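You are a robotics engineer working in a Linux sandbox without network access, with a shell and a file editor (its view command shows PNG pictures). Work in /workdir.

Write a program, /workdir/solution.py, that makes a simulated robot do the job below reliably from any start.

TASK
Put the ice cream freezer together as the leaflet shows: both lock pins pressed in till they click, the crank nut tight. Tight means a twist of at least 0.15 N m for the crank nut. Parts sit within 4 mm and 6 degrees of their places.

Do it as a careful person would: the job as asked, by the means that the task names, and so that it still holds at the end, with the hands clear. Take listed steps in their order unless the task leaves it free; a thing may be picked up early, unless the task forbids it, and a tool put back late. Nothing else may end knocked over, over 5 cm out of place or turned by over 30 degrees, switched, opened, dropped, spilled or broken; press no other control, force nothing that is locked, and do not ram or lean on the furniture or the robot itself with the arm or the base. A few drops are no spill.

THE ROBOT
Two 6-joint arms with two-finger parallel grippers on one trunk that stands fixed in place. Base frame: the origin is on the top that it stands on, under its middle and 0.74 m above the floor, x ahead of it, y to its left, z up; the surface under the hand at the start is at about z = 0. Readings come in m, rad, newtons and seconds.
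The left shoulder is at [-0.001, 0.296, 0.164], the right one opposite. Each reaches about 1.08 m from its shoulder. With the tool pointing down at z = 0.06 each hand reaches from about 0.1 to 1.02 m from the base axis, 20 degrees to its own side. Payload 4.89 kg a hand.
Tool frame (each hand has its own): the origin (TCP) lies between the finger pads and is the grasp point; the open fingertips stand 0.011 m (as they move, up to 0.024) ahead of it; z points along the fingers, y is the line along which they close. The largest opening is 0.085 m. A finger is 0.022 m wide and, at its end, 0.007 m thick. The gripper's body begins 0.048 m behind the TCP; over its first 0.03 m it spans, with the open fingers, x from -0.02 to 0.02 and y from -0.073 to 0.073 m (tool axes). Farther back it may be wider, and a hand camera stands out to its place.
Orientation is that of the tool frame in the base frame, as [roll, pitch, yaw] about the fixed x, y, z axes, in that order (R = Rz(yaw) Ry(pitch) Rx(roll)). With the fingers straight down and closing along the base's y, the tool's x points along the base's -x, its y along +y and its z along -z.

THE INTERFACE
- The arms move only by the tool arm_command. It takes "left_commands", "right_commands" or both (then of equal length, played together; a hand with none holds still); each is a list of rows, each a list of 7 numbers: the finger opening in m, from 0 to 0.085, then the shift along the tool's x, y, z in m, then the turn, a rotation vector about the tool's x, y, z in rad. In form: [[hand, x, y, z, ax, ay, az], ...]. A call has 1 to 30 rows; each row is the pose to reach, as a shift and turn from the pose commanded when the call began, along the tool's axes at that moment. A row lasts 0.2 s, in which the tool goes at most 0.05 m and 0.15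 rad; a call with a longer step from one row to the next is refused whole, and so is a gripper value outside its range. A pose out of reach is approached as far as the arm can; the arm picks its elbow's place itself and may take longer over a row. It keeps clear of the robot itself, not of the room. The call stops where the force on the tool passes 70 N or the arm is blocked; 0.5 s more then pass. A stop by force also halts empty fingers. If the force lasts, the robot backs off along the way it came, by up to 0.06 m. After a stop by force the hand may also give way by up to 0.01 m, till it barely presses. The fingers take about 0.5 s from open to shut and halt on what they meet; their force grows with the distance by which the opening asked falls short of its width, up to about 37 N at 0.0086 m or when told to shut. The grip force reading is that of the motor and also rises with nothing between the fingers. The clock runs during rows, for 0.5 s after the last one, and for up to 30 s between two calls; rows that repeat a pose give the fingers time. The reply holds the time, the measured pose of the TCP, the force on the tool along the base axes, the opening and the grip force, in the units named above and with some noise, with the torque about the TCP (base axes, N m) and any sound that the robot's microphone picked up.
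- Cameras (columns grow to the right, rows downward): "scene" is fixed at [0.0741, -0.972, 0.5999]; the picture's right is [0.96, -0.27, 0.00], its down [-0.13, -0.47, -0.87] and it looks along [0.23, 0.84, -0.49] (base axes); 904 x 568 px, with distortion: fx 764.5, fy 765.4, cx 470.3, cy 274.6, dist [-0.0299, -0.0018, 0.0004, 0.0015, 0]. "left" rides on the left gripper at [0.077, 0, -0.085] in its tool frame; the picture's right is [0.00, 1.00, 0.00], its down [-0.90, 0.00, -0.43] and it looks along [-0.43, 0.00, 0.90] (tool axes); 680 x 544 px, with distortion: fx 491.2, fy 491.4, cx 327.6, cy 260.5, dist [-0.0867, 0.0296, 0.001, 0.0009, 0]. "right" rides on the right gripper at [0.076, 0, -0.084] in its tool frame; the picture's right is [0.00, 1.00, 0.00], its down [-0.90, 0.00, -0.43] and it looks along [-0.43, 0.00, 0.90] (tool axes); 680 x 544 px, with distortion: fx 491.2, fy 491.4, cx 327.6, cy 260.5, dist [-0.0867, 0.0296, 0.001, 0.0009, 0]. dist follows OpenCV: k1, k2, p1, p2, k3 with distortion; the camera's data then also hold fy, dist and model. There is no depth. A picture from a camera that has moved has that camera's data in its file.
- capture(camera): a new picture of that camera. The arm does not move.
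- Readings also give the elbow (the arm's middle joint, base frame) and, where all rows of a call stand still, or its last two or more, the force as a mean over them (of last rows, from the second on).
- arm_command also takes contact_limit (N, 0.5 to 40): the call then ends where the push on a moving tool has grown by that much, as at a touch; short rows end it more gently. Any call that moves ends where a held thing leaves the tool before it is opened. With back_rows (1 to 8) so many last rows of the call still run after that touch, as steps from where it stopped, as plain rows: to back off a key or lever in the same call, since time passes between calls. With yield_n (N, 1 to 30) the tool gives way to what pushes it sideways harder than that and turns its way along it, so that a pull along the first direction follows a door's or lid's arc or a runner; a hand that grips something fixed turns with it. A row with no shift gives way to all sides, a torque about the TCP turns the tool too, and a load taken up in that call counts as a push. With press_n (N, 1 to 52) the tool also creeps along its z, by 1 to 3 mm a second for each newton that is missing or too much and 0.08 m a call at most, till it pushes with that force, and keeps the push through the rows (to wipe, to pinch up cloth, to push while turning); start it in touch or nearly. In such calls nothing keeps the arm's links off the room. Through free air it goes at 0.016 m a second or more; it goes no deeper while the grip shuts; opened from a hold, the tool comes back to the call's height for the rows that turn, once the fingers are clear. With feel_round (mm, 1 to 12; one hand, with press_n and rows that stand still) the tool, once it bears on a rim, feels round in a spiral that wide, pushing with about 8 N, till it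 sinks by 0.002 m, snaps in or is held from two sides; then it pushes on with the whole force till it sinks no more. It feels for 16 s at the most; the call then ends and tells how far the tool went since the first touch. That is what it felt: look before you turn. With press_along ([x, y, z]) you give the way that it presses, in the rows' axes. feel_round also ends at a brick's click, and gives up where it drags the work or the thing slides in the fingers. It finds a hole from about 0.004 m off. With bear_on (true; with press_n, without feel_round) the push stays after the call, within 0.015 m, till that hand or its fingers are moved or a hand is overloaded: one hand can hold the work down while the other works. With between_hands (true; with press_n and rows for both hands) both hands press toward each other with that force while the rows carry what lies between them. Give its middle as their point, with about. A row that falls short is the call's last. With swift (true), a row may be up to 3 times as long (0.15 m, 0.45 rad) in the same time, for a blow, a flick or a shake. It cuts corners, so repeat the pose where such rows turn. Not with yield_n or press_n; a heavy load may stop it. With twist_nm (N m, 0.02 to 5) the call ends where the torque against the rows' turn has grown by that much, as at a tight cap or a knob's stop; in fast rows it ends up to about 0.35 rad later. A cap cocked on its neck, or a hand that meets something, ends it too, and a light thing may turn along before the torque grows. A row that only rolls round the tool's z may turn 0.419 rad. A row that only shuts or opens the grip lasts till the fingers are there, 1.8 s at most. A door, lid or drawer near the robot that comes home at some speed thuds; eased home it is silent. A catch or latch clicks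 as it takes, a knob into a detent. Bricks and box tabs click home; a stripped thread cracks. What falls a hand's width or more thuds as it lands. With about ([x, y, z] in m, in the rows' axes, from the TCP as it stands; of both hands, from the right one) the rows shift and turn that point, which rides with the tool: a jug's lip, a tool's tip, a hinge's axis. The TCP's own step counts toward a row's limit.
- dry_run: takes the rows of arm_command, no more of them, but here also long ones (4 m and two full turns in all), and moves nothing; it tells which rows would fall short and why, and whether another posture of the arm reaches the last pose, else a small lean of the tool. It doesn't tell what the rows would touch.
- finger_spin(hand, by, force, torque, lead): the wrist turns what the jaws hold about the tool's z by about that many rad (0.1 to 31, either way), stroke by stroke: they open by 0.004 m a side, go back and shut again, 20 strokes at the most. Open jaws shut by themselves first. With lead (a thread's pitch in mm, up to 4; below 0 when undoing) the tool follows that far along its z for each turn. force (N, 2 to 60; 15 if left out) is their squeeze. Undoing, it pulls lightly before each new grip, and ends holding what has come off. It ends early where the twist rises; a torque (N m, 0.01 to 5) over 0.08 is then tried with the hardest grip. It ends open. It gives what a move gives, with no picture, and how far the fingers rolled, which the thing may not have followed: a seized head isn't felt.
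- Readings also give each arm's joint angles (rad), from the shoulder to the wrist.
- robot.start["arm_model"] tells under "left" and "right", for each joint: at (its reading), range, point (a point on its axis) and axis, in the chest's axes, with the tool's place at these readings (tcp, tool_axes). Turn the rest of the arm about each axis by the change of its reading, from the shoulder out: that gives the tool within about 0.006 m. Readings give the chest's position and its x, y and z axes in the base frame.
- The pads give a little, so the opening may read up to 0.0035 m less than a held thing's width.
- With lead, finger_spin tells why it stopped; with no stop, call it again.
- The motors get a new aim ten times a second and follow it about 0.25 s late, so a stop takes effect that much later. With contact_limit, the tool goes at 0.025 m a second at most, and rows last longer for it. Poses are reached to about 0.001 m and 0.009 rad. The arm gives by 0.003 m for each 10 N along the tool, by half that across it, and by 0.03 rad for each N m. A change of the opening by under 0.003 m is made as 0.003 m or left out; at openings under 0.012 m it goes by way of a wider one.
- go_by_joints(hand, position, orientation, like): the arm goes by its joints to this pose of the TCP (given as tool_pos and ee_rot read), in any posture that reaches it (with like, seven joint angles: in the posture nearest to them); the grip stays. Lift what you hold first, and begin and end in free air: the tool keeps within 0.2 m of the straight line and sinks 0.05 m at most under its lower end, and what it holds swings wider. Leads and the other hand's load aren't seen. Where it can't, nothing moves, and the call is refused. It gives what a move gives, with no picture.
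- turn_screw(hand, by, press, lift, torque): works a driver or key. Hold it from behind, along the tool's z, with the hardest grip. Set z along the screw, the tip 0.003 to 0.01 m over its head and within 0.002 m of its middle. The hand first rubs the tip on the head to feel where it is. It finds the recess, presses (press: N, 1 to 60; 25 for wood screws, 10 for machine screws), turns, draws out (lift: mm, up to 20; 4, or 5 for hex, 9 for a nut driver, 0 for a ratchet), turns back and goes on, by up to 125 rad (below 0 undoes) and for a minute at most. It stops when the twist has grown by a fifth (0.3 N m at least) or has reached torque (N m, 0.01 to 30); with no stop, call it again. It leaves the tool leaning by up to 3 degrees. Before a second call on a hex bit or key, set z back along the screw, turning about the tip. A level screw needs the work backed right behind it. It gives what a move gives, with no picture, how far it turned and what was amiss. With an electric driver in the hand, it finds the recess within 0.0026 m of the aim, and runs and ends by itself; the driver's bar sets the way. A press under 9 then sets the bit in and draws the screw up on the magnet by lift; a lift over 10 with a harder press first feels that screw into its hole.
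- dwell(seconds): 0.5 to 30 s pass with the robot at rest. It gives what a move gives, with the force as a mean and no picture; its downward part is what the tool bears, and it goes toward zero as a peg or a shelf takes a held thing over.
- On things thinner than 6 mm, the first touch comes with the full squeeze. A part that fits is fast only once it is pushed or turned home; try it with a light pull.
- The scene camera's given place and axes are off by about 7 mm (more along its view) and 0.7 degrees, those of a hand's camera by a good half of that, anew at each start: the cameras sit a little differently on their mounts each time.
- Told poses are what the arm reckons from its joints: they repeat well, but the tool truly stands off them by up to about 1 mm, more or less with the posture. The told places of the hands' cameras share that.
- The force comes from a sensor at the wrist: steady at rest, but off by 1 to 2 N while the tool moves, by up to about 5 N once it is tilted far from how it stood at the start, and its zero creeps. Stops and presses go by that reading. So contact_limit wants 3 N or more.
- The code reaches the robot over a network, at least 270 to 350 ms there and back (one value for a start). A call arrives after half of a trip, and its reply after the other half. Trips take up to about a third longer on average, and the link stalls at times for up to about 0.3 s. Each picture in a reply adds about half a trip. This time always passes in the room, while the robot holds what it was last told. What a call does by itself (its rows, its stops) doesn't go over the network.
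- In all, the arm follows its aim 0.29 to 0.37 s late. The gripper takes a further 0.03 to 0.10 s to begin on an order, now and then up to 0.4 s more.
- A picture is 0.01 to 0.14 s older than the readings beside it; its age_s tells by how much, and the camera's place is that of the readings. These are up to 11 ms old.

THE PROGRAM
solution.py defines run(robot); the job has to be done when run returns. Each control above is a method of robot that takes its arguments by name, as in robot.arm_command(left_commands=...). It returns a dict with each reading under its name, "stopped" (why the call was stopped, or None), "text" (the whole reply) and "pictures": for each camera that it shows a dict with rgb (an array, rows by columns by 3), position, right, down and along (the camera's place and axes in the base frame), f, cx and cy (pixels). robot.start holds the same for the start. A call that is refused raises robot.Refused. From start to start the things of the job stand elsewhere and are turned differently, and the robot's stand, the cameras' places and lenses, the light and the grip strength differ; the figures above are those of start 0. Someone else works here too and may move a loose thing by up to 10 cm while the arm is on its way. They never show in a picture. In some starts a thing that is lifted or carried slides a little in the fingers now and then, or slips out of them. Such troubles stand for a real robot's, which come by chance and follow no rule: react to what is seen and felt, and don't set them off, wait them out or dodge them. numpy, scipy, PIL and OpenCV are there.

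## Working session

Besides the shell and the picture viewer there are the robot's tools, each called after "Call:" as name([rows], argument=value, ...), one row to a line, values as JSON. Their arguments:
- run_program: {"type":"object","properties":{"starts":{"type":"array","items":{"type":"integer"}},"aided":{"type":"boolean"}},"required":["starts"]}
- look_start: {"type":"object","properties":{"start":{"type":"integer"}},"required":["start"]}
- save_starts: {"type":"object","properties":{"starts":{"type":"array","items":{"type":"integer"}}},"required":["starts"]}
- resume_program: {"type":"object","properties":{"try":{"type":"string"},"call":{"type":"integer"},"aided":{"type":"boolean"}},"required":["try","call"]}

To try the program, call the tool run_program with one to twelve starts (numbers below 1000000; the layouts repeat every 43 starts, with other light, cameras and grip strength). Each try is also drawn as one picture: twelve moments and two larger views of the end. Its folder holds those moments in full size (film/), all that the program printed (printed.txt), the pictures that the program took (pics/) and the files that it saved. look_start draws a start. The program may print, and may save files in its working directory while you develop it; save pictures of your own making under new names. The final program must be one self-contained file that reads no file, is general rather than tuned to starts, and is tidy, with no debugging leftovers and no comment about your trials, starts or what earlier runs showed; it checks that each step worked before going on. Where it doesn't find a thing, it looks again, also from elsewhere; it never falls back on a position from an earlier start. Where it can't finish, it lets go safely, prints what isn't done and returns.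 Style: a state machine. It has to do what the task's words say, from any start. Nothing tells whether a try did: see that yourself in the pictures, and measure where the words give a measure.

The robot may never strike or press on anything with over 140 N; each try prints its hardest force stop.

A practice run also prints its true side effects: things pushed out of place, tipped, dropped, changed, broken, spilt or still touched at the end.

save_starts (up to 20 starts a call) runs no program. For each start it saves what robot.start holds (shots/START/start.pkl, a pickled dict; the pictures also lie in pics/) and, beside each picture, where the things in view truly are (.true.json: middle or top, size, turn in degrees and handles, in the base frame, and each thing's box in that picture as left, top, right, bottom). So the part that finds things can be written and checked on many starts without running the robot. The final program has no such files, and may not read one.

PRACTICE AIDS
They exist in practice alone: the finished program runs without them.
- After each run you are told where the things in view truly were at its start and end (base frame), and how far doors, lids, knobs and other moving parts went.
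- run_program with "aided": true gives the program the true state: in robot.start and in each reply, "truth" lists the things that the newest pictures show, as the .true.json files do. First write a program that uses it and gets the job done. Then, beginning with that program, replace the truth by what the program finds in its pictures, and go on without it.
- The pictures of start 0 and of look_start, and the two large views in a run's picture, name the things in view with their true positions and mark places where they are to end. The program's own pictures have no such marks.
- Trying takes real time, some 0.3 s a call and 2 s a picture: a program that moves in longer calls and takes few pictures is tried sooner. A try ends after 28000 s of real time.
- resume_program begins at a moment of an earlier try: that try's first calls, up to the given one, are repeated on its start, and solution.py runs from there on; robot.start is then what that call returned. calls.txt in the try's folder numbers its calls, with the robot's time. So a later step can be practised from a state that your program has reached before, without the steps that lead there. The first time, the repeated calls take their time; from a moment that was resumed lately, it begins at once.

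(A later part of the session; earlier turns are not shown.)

View /workdir/dev/v.png

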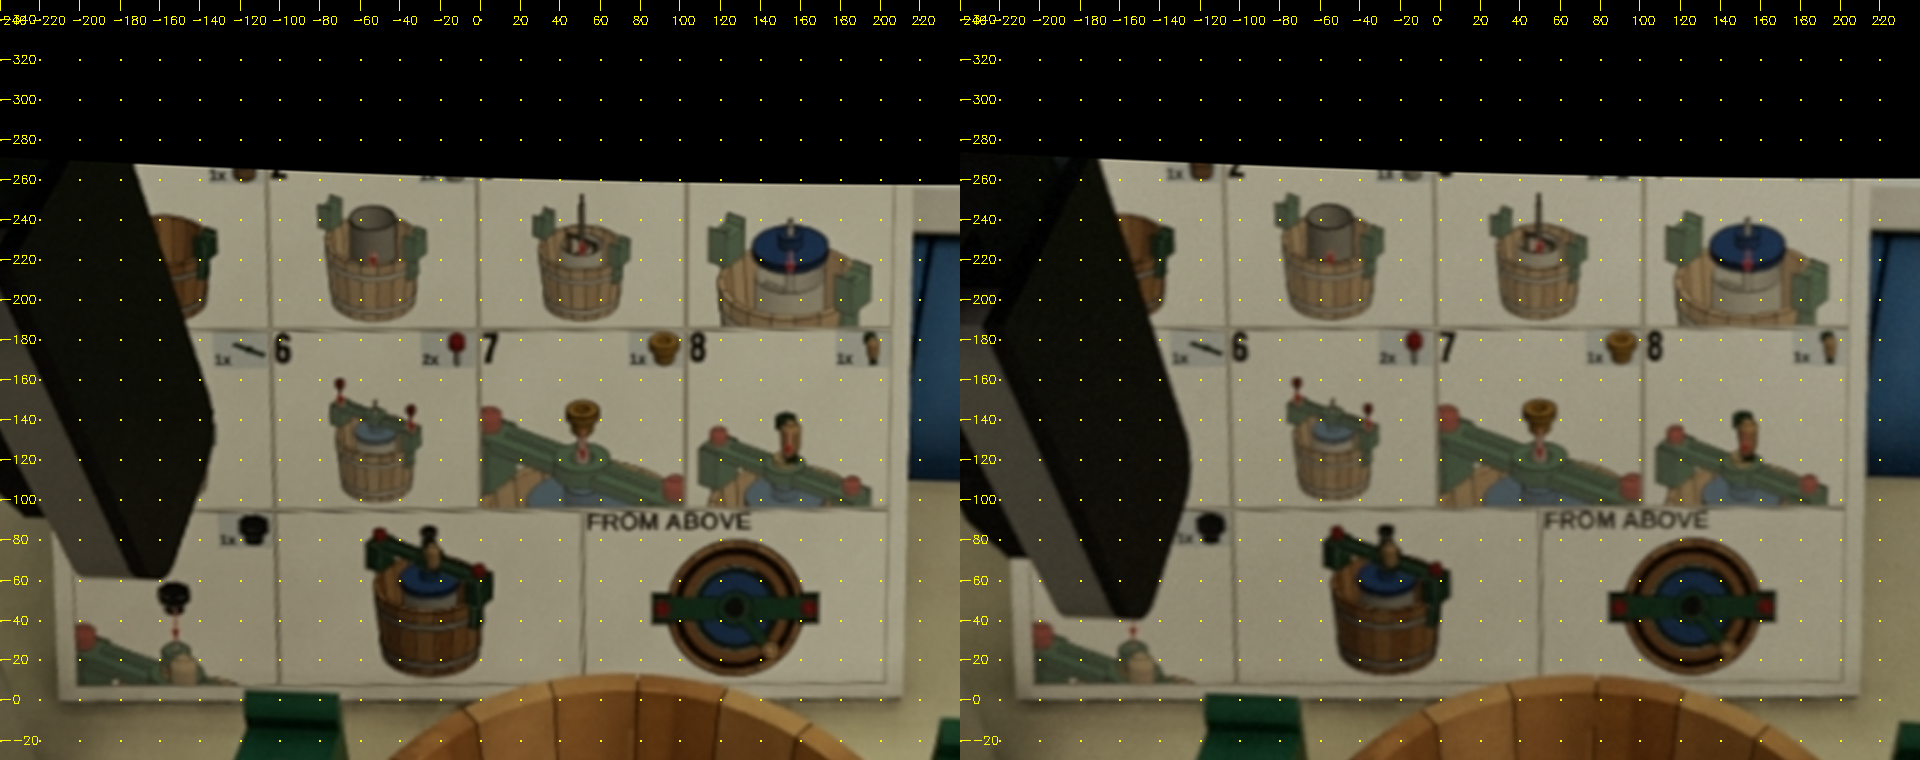

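```bash
cd /workdir && ls -la . src dev runs && cat src/a_geometry.py && cat src/b_parts.py
```

```text
.:
total 44
drwxr-xr-x  8 agent agent 4096 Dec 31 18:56 .
drwxr-xr-x 22 root  root  4096 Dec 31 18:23 ..
drwxr-xr-x  2 agent agent 4096 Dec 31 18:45 dev
drwxr-xr-x  2 agent agent 4096 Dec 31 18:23 pics
drwxr-xr-x 10 agent agent 4096 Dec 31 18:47 runs
drwxr-xr-x 35 agent agent 4096 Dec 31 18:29 shots
-rw-r--r--  1 agent agent 5151 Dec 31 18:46 solution.py
drwxr-xr-x  2 agent agent 4096 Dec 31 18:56 src
drwxr-xr-x  3 agent agent 4096 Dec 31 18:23 start0

dev:
total 16808
drwxr-xr-x 2 agent agent    4096 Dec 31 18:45 .
drwxr-xr-x 8 agent agent    4096 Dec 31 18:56 ..
-rw-r--r-- 1 agent agent    2405 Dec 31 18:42 ba.py
-rw-r--r-- 1 agent agent    1533 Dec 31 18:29 base.py
-rw-r--r-- 1 agent agent    1030 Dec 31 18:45 cal.py
-rw-r--r-- 1 agent agent    4272 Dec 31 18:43 fing.py
-rw-r--r-- 1 agent agent     637 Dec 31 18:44 fingeye.pkl
-rw-r--r-- 1 agent agent    2160 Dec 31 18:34 geo.py
-rw-r--r-- 1 agent agent     566 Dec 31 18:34 grid.py
-rw-r--r-- 1 agent agent     637 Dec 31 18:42 handeye.pkl
-rw-r--r-- 1 agent agent    1524 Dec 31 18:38 kin.py
-rw-r--r-- 1 agent agent    1234 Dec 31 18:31 leaf.py
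-rw-r--r-- 1 agent agent 4287887 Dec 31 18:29 s1.png
-rw-r--r-- 1 agent agent 4434852 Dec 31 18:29 s2.png
-rw-r--r-- 1 agent agent 4707609 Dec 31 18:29 s3.png
-rw-r--r-- 1 agent agent     453 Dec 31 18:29 sheet.py
-rw-r--r-- 1 agent agent     768 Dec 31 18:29 truth.py
-rw-r--r-- 1 agent agent 1225947 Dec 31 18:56 v.png
-rw-r--r-- 1 agent agent 1023070 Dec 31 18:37 v2.png
-rw-r--r-- 1 agent agent 1461361 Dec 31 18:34 v3.png

runs:
total 40
drwxr-xr-x 10 agent agent 4096 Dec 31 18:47 .
drwxr-xr-x  8 agent agent 4096 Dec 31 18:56 ..
drwxr-xr-x  3 agent agent 4096 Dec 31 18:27 002_start1
drwxr-xr-x  4 agent agent 4096 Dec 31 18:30 004_start0
drwxr-xr-x  4 agent agent 4096 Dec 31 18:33 005_start0
drwxr-xr-x  4 agent agent 4096 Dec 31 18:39 006_start8
drwxr-xr-x  4 agent agent 4096 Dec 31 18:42 007_start16
drwxr-xr-x  4 agent agent 4096 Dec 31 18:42 007_start31
drwxr-xr-x  4 agent agent 4096 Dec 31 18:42 007_start5
drwxr-xr-x  4 agent agent 4096 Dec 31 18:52 008_start10

src:
total 24
drwxr-xr-x 2 agent agent 4096 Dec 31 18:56 .
drwxr-xr-x 8 agent agent 4096 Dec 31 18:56 ..
-rw-r--r-- 1 agent agent 6862 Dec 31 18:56 a_geometry.py
-rw-r--r-- 1 agent agent 8069 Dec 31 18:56 b_parts.py
"""Assemble the ice cream freezer with two arms and their hand cameras.

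The parts are known as simple solids with edges and colours. These models are
matched to pictures, both on the table and in the fingers, and they also serve
to keep the arms clear of everything. The job itself is the state machine in
the class Job. Lengths are in metres, except in the part models (millimetres).
"""
import itertools
from dataclasses import dataclass, field

import cv2
import numpy as np
from scipy import ndimage
from scipy.sparse.csgraph import dijkstra
from scipy.spatial.transform import Rotation

MM = 1e-3
DEG = np.pi / 180
UP = np.array([0.0, 0.0, 1.0])


class Trouble(Exception):
    """A step did not go as it should."""


# --------------------------------------------------------------------- frames

def frame(position=(0, 0, 0), turn=(0, 0, 0)):
    """A 4 x 4 pose from a position and a rotation vector."""
    pose = np.eye(4)
    pose[:3, :3] = cv2.Rodrigues(np.array(turn, float))[0]
    pose[:3, 3] = position
    return pose


def shift(x=0.0, y=0.0, z=0.0):
    return frame((x, y, z))


def yawed(angle):
    return frame(turn=(0, 0, angle))


def pitched(angle):
    return frame(turn=(0, angle, 0))


def inverse(pose):
    return np.linalg.inv(pose)


def mapped(pose, points):
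    """Points given in a frame, as seen from outside it."""
    return np.asarray(points) @ pose[:3, :3].T + pose[:3, 3]


def turn_of(pose):
    return Rotation.from_matrix(pose[:3, :3]).as_rotvec()


def heading(pose):
    """The turn of a pose about the vertical, read from its y axis."""
    return np.arctan2(-pose[0, 1], pose[1, 1])


def lean(pose):
    """The angle between a pose's z axis and the vertical."""
    return np.arccos(np.clip(pose[2, 2], -1, 1))


def wrapped(angle, period=2 * np.pi):
    return (angle + period / 2) % period - period / 2


def unit(vectors):
    return vectors / np.maximum(np.linalg.norm(vectors, axis=-1, keepdims=True), 1e-12)


def ramp(value, zero, one):
    return np.clip((value - zero) / (one - zero), 0, 1)


def blend(first, last, share):
    """The pose a share of the way along the straight line between two poses."""
    step = inverse(first) @ last
    return first @ frame(step[:3, 3] * share, turn_of(step) * share)


HAND_DOWN = pitched(np.pi)


# --------------------------------------------------------------------- solids

@dataclass(eq=False)
class Solid:
    """A box with these half sizes or, with a hole radius, a ring about its z axis."""
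    pose: np.ndarray
    half: np.ndarray
    hole: float = None

    def placed(self, pose):
        return Solid(pose @ self.pose, self.half, self.hole)

    def local(self, points):
        return (points - self.pose[:3, 3]) @ self.pose[:3, :3]

    def distance(self, points):
        """Signed distance of points from the surface."""
        p = self.local(points)
        if self.hole is None:
            excess = np.abs(p) - self.half
        else:
            radius = np.hypot(p[:, 0], p[:, 1])
            across = radius - self.half[0]
            if self.hole:
                across = np.maximum(across, self.hole - radius)
            excess = np.stack([across, np.abs(p[:, 2]) - self.half[2]], 1)
        return np.linalg.norm(np.maximum(excess, 0), axis=1) + np.minimum(excess.max(1), 0)

    def hides(self, eye, points):
        """Which points the solid hides from the eye; grazing rays pass."""
        start = self.local(eye)
        way = self.local(points) - start
        way[np.abs(way) < 1e-9] = 1e-9
        half = self.half - 0.3 * MM
        ends = np.stack([(-half - start) / way, (half - start) / way])
        near = np.maximum(ends.min(0).max(1), 0)
        far = np.minimum(ends.max(0).min(1), 1 - 1.2 * MM / np.linalg.norm(way, axis=1))
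        if self.hole is None:
            return near < far
        closest = -(way[:, :2] @ start[:2]) / (way[:, :2] ** 2).sum(1)
        least, first, last = (np.linalg.norm(start[:2] + way[:, :2] * t[:, None], axis=1)
                              for t in (np.clip(closest, near, far), near, far))
        return (near < far) & (least < half[0]) & (np.maximum(first, last) > self.hole + 0.3 * MM)

    def skin(self, step):
        """Points on the surface, about a step apart."""
        x, y, z = (np.linspace(-h, h, int(np.ceil(2 * h / step)) + 1) for h in self.half)
        if self.hole is None:
            points = np.stack(np.meshgrid(x, y, z), -1).reshape(-1, 3)
            points = points[(np.abs(points) > self.half - 1e-9).any(1)]
        else:
            angles = np.linspace(0, 2 * np.pi, max(12, 3 * len(x)), endpoint=False)
            points = np.array([(self.half[0] * np.cos(a), self.half[0] * np.sin(a), h)
                               for a in angles for h in z])
        return mapped(self.pose, points)


def box(x0, x1, y0, y1, z0, z1):
    """A box between these bounds (mm)."""
    low, high = np.array([x0, y0, z0]) * MM, np.array([x1, y1, z1]) * MM
    return Solid(frame((low + high) / 2), np.abs(high - low) / 2)


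def ring(radius, z0, z1, hole=0, x=0):
    """An upright cylinder, perhaps with a bore (mm)."""
    return Solid(shift(x * MM, 0, (z0 + z1) / 2 * MM),
                 np.array([radius, radius, (z1 - z0) / 2]) * MM, hole * MM)


def rod(start, end, radius):
    """A cylinder between two points (m)."""
    start, end = np.asarray(start, float), np.asarray(end, float)
    way = unit(end - start)
    axis = np.cross(UP, way) + (1e-9, 0, 0)
    pose = frame((start + end) / 2, unit(axis) * np.arccos(np.clip(way[2], -1, 1)))
    return Solid(pose, np.array([radius, radius, np.linalg.norm(end - start) / 2]), 0.0)


def placed(solids, pose):
    return [solid.placed(pose) for solid in solids]


def gaps(solids, points, horizon=0.12):
    """Distance of each point from the nearest solid, as far as the horizon."""
    flat = points.reshape(-1, 3)
    result = np.full(len(flat), horizon)
    low, high = flat.min(0) - horizon, flat.max(0) + horizon
    for solid in solids:
        middle, reach = solid.pose[:3, 3], np.abs(solid.pose[:3, :3]) @ solid.half
        if (middle + reach > low).all() and (middle - reach < high).all():
            near = np.flatnonzero((np.abs(flat - middle) < reach + horizon).all(1))
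            result[near] = np.minimum(result[near], solid.distance(flat[near]))
    return result.reshape(points.shape[:-1])


def hidden(solids, eye, points):
    """Which points lie behind any of the solids, seen from the eye."""
    result = np.zeros(len(points), bool)
    sight = unit(points - eye)
    for solid in solids:
        way = solid.pose[:3, 3] - eye
        spare = way @ way - solid.half @ solid.half
        near = np.flatnonzero(~result & (sight @ way > (np.sqrt(spare) if spare > 0 else -np.inf)))
        if len(near):
            result[near] = solid.hides(eye, points[near])
    return result


# ---------------------------------------------------------------- part models

def circle(radius, z, count, x=0, y=0):
    """Points and tangents of a level circle (mm)."""
    angles = (np.arange(count) + 0.5) * 2 * np.pi / count
    cos, sin, zero = np.cos(angles), np.sin(angles), np.zeros(count)
    points = np.stack([x + radius * cos, y + radius * sin, z + zero], 1)
    return points * MM, np.stack([-sin, cos, zero], 1)


def line(start, end, count):
    """Points and tangents of a straight edge (mm)."""
    start, end = np.array(start, float), np.array(end, float)
    shares = (np.arange(count)[:, None] + 0.5) / count
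    return (start + (end - start) * shares) * MM, np.tile(unit(end - start), (count, 1))


def fourfold(start, end, count):
    """A straight edge with its mirror images in x and y."""
    signs = [np.array([x, y, 1]) for x in (1, -1) for y in (1, -1)]
    return [line(sign * start, sign * end, count) for sign in signs]


def lobes(z, count):
    """The outline of the nut's knob with its eight lobes."""
    def at(angles):
        radius = 14.45 - 0.55 * np.cos(8 * angles)
        return np.stack([radius * np.cos(angles), radius * np.sin(angles), z + 0 * angles], 1) * MM
    angles = (np.arange(count) + 0.5) * 2 * np.pi / count
    return at(angles), unit(at(angles + 0.01) - at(angles - 0.01))


def spots(*curves):
    return np.vstack([points for points, _ in curves])


@dataclass(eq=False)
class Model:
    """What a kind of thing looks like, in its own frame with z up from its foot."""
    name: str
    solids: list
    edges: list                                  # sharp edges
    colours: dict                                # points that show each colour
    flanks: list = field(default_factory=list)   # round walls: x, r0, z0, r1, z1, count
    period: float = 2 * np.pi                    # its symmetry about z; 0 if round
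    rests: tuple = ((0, 0),)                     # ways to lie: lean (degrees), height (mm)

    def outline(self, eye):
        """Points and tangents of the edges, with the flanks' outlines as seen from the eye."""
        curves = list(self.edges)
        for x, r0, z0, r1, z1, count in self.flanks:
            dx, dy, dz = eye / MM - (x, 0, z0)
            cosine = (r0 + (r1 - r0) / (z1 - z0) * dz) / max(np.hypot(dx, dy), 1e-6)
            if abs(cosine) < 0.9:
                for angle in np.arctan2(dy, dx) + np.arccos(cosine) * np.array([1, -1]):
                    cos, sin = np.cos(angle), np.sin(angle)
                    curves.append(line((x + r0 * cos, r0 * sin, z0),
                                       (x + r1 * cos, r1 * sin, z1), count))
        return np.vstack([c[0] for c in curves]), np.vstack([c[1] for c in curves])


TUB = Model(
    'tub',
    solids=[ring(83, 0, 12), ring(86, 12, 55, 74), ring(89.5, 55, 100, 77), ring(92.5, 100, 140, 81)]
    + [part for s in (1, -1) for part in (
        box(86 * s, 114 * s, -21, 21, 132, 176), box(88 * s, 99 * s, -12, 12, 85, 132),
        box(86 * s, 114 * s, 17, 21.5, 176, 187), box(86 * s, 114 * s, -21.5, -17, 176, 187))],
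    edges=[circle(92.3, 140, 48), circle(83, 140, 48), circle(4.4, 176, 16, 100),
           circle(4.4, 176, 16, -100), *fourfold((114, 1, 176), (114, 15, 176), 4),
           *fourfold((86, 1, 176), (86, 15, 176), 4), *fourfold((88, 21.5, 187), (112, 21.5, 187), 6)],
    colours={'wood': spots(circle(87.5, 140, 28))[[1, 2, 3, 5, 8, 10, 11, 12, 15, 16, 17, 19, 22, 24, 25, 26]],
             'green': spots(*fourfold((90, 10, 176), (110, 10, 176), 3))},
    period=np.pi)

CAN = Model(
    'cream can',
    solids=[ring(46, 0, 3), ring(46, 3, 128, 43)],
    edges=[circle(46, 128, 48), circle(43, 128, 48)],
    flanks=[(0, 46, 10, 46, 120, 8)],
    colours={'edged': spots(circle(44.5, 128, 24)), 'plain': spots(circle(30, 128, 8))},
    period=0)

DASHER = Model(
    'dasher',
    solids=[ring(6, 0, 184), ring(4, 184, 208), box(-41, 41, -2.5, 2.5, 0, 8),
            box(-2.5, 2.5, -41, 41, 0, 8), box(29, 41, -2, 2, 8, 92), box(-41, -29, -2, 2, 8, 92),
            box(-40, 40, -3, 3, 92, 99), box(-2.5, 2.5, -30, 30, 28, 40), box(-2.5, 2.5, -30, 30, 60, 72)],
    edges=[circle(3, 208, 16), *fourfold((10, 2.5, 98.5), (38, 2.5, 98.5), 5),
           *fourfold((2.5, 10, 72), (2.5, 29, 72), 3), *fourfold((2.5, 10, 8), (2.5, 40, 8), 4),
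           *fourfold((41, 1, 12), (41, 1, 88), 4)],
    flanks=[(0, 6, 104, 6, 182, 14), (0, 3.9, 187, 3.9, 206, 8)],
    colours={'edged': spots(line((0, 0, 100), (0, 0, 205), 6), line((-40, 0, 96), (40, 0, 96), 6),
                            line((0, -30, 68), (0, 30, 68), 4), line((0, -41, 5), (0, 41, 5), 4))},
    period=np.pi)

LID = Model(
    'lid',
    solids=[ring(50, 0, 8, 47), ring(50, 8, 12, 6.6), ring(16, 12, 30, 6.6)],
    edges=[circle(50, 12, 48), circle(50, 0, 48), circle(16, 30, 32), circle(6.6, 30, 24)],
    flanks=[(0, 16, 13, 16, 29, 4)],
    colours={'blue': spots(circle(42, 12, 16), circle(11, 30, 4))},
    period=0)

BRIDGE = Model(
    'bridge',
    solids=[box(20, 114, -16, 16, 0, 12), box(-114, -20, -16, 16, 0, 12), ring(25, 0, 18, 11),
            box(24, 80, -3, 3, 12, 17), box(-80, -24, -3, 3, 12, 17)],
    edges=[*fourfold((28, 16, 12), (112, 16, 12), 10), *fourfold((28, 16, 0), (112, 16, 0), 6),
           *fourfold((114, 1, 12), (114, 15, 12), 4), circle(25, 18, 32), circle(11, 18, 24),
           circle(5, 12, 16, 100), circle(5, 12, 16, -100)],
    colours={'green': spots(*fourfold((25, 10, 12), (112, 10, 12), 5), circle(19, 18, 8))},
    period=np.pi)

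PIN = Model(
    'lock pin',
    solids=[ring(4, -25, 0), ring(8.5, 0, 2), ring(11, 2, 15.5), ring(8, 15.5, 20)],
    edges=[circle(6, 20, 20), circle(11, 15.5, 28), circle(11, 2.5, 28), circle(8.5, 0, 20),
           circle(2.5, -25, 8)],
    flanks=[(0, 11, 3, 11, 15, 6), (0, 4, -21, 4, -1, 10), (0, 11, 15.5, 6, 20, 3)],
    colours={'red': spots(circle(6, 5, 4), circle(6, 14, 4))},
    period=0, rests=((90, 11),))

BUSH = Model(
    'bush',
    solids=[ring(10.2, 0, 12, 6.3), ring(15, 12, 23, 6.3)],
    edges=[circle(14.7, 23, 36), circle(6.3, 23, 24), circle(15, 12, 36), circle(9.7, 0, 24),
           circle(6.3, 0, 24)],
    flanks=[(0, 15, 12.5, 15, 22, 5), (0, 10.2, 1, 10.2, 11.5, 5)],
    colours={'brass': spots(circle(10.5, 18, 12))},
    period=0, rests=((0, 0), (180, 23), (69, 9.6), (90, 15)))

CRANK = Model(
    'crank',
    solids=[ring(12.5, 0, 14, 4.2), box(10, 82, -7.5, 7.5, 0, 8), ring(11.5, 8, 46, x=75),
            ring(8, 46, 52, x=75)],
    edges=[circle(12.5, 14, 36), circle(12.5, 0, 24), circle(4.2, 14, 20), circle(7, 52, 16, 75),
           *(line((14, y, z), (66, y, z), 10) for y in (-7.5, 7.5) for z in (0, 8))],
    flanks=[(0, 12.5, 1, 12.5, 13, 4)],
    colours={'green': spots(circle(8.5, 14, 6), line((15, 0, 6), (55, 0, 6), 6)),
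             'beech': spots(circle(4, 45, 4, 75))})

NUT = Model(
    'crank nut',
    solids=[ring(9, 0, 10.5), ring(14.2, 10.5, 22), ring(7, 22, 24)],
    edges=[lobes(22, 64), lobes(10.5, 64), circle(9, 0, 20)],
    flanks=[(0, 9, 1, 9, 10, 3)],
    colours={'black': spots(circle(10, 17, 8))},
    period=np.pi / 4)

HOLDER = Model(
    'pin holder',
    solids=[box(-90, 90, -25, 25, 0, 30)],
    edges=[*fourfold((2, 25, 30), (88, 25, 30), 8), *fourfold((90, 2, 30), (90, 23, 30), 4),
           *fourfold((2, 25, 0), (88, 25, 0), 4), circle(5.5, 30, 16, -60), circle(5.5, 30, 16),
           circle(11.2, 30, 24, 60)],
    colours={'brown': spots(*fourfold((0, 17, 30), (88, 17, 30), 5))})


def on_panel(across, up):
    """A point of the leaflet's slanted face, from its lower edge's middle (mm)."""
    return across, -95 + up * np.cos(55 * DEG), 3 + up * np.sin(55 * DEG)


LEAFLET = Model(
    'leaflet',
    solids=[box(-210, 210, 0, 320, -8, 0).placed(frame(np.array(on_panel(0, 0)) * MM, (55 * DEG, 0, 0))),
            box(-210, 210, -60, 97, 0, 4), box(-150, 150, 20, 97, 0, 150)],
    edges=[line(on_panel(-205, 0), on_panel(205, 0), 30),
           *(line(on_panel(x, 5), on_panel(x, 315), 20) for x in (-210, 210))],
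    colours={})
```

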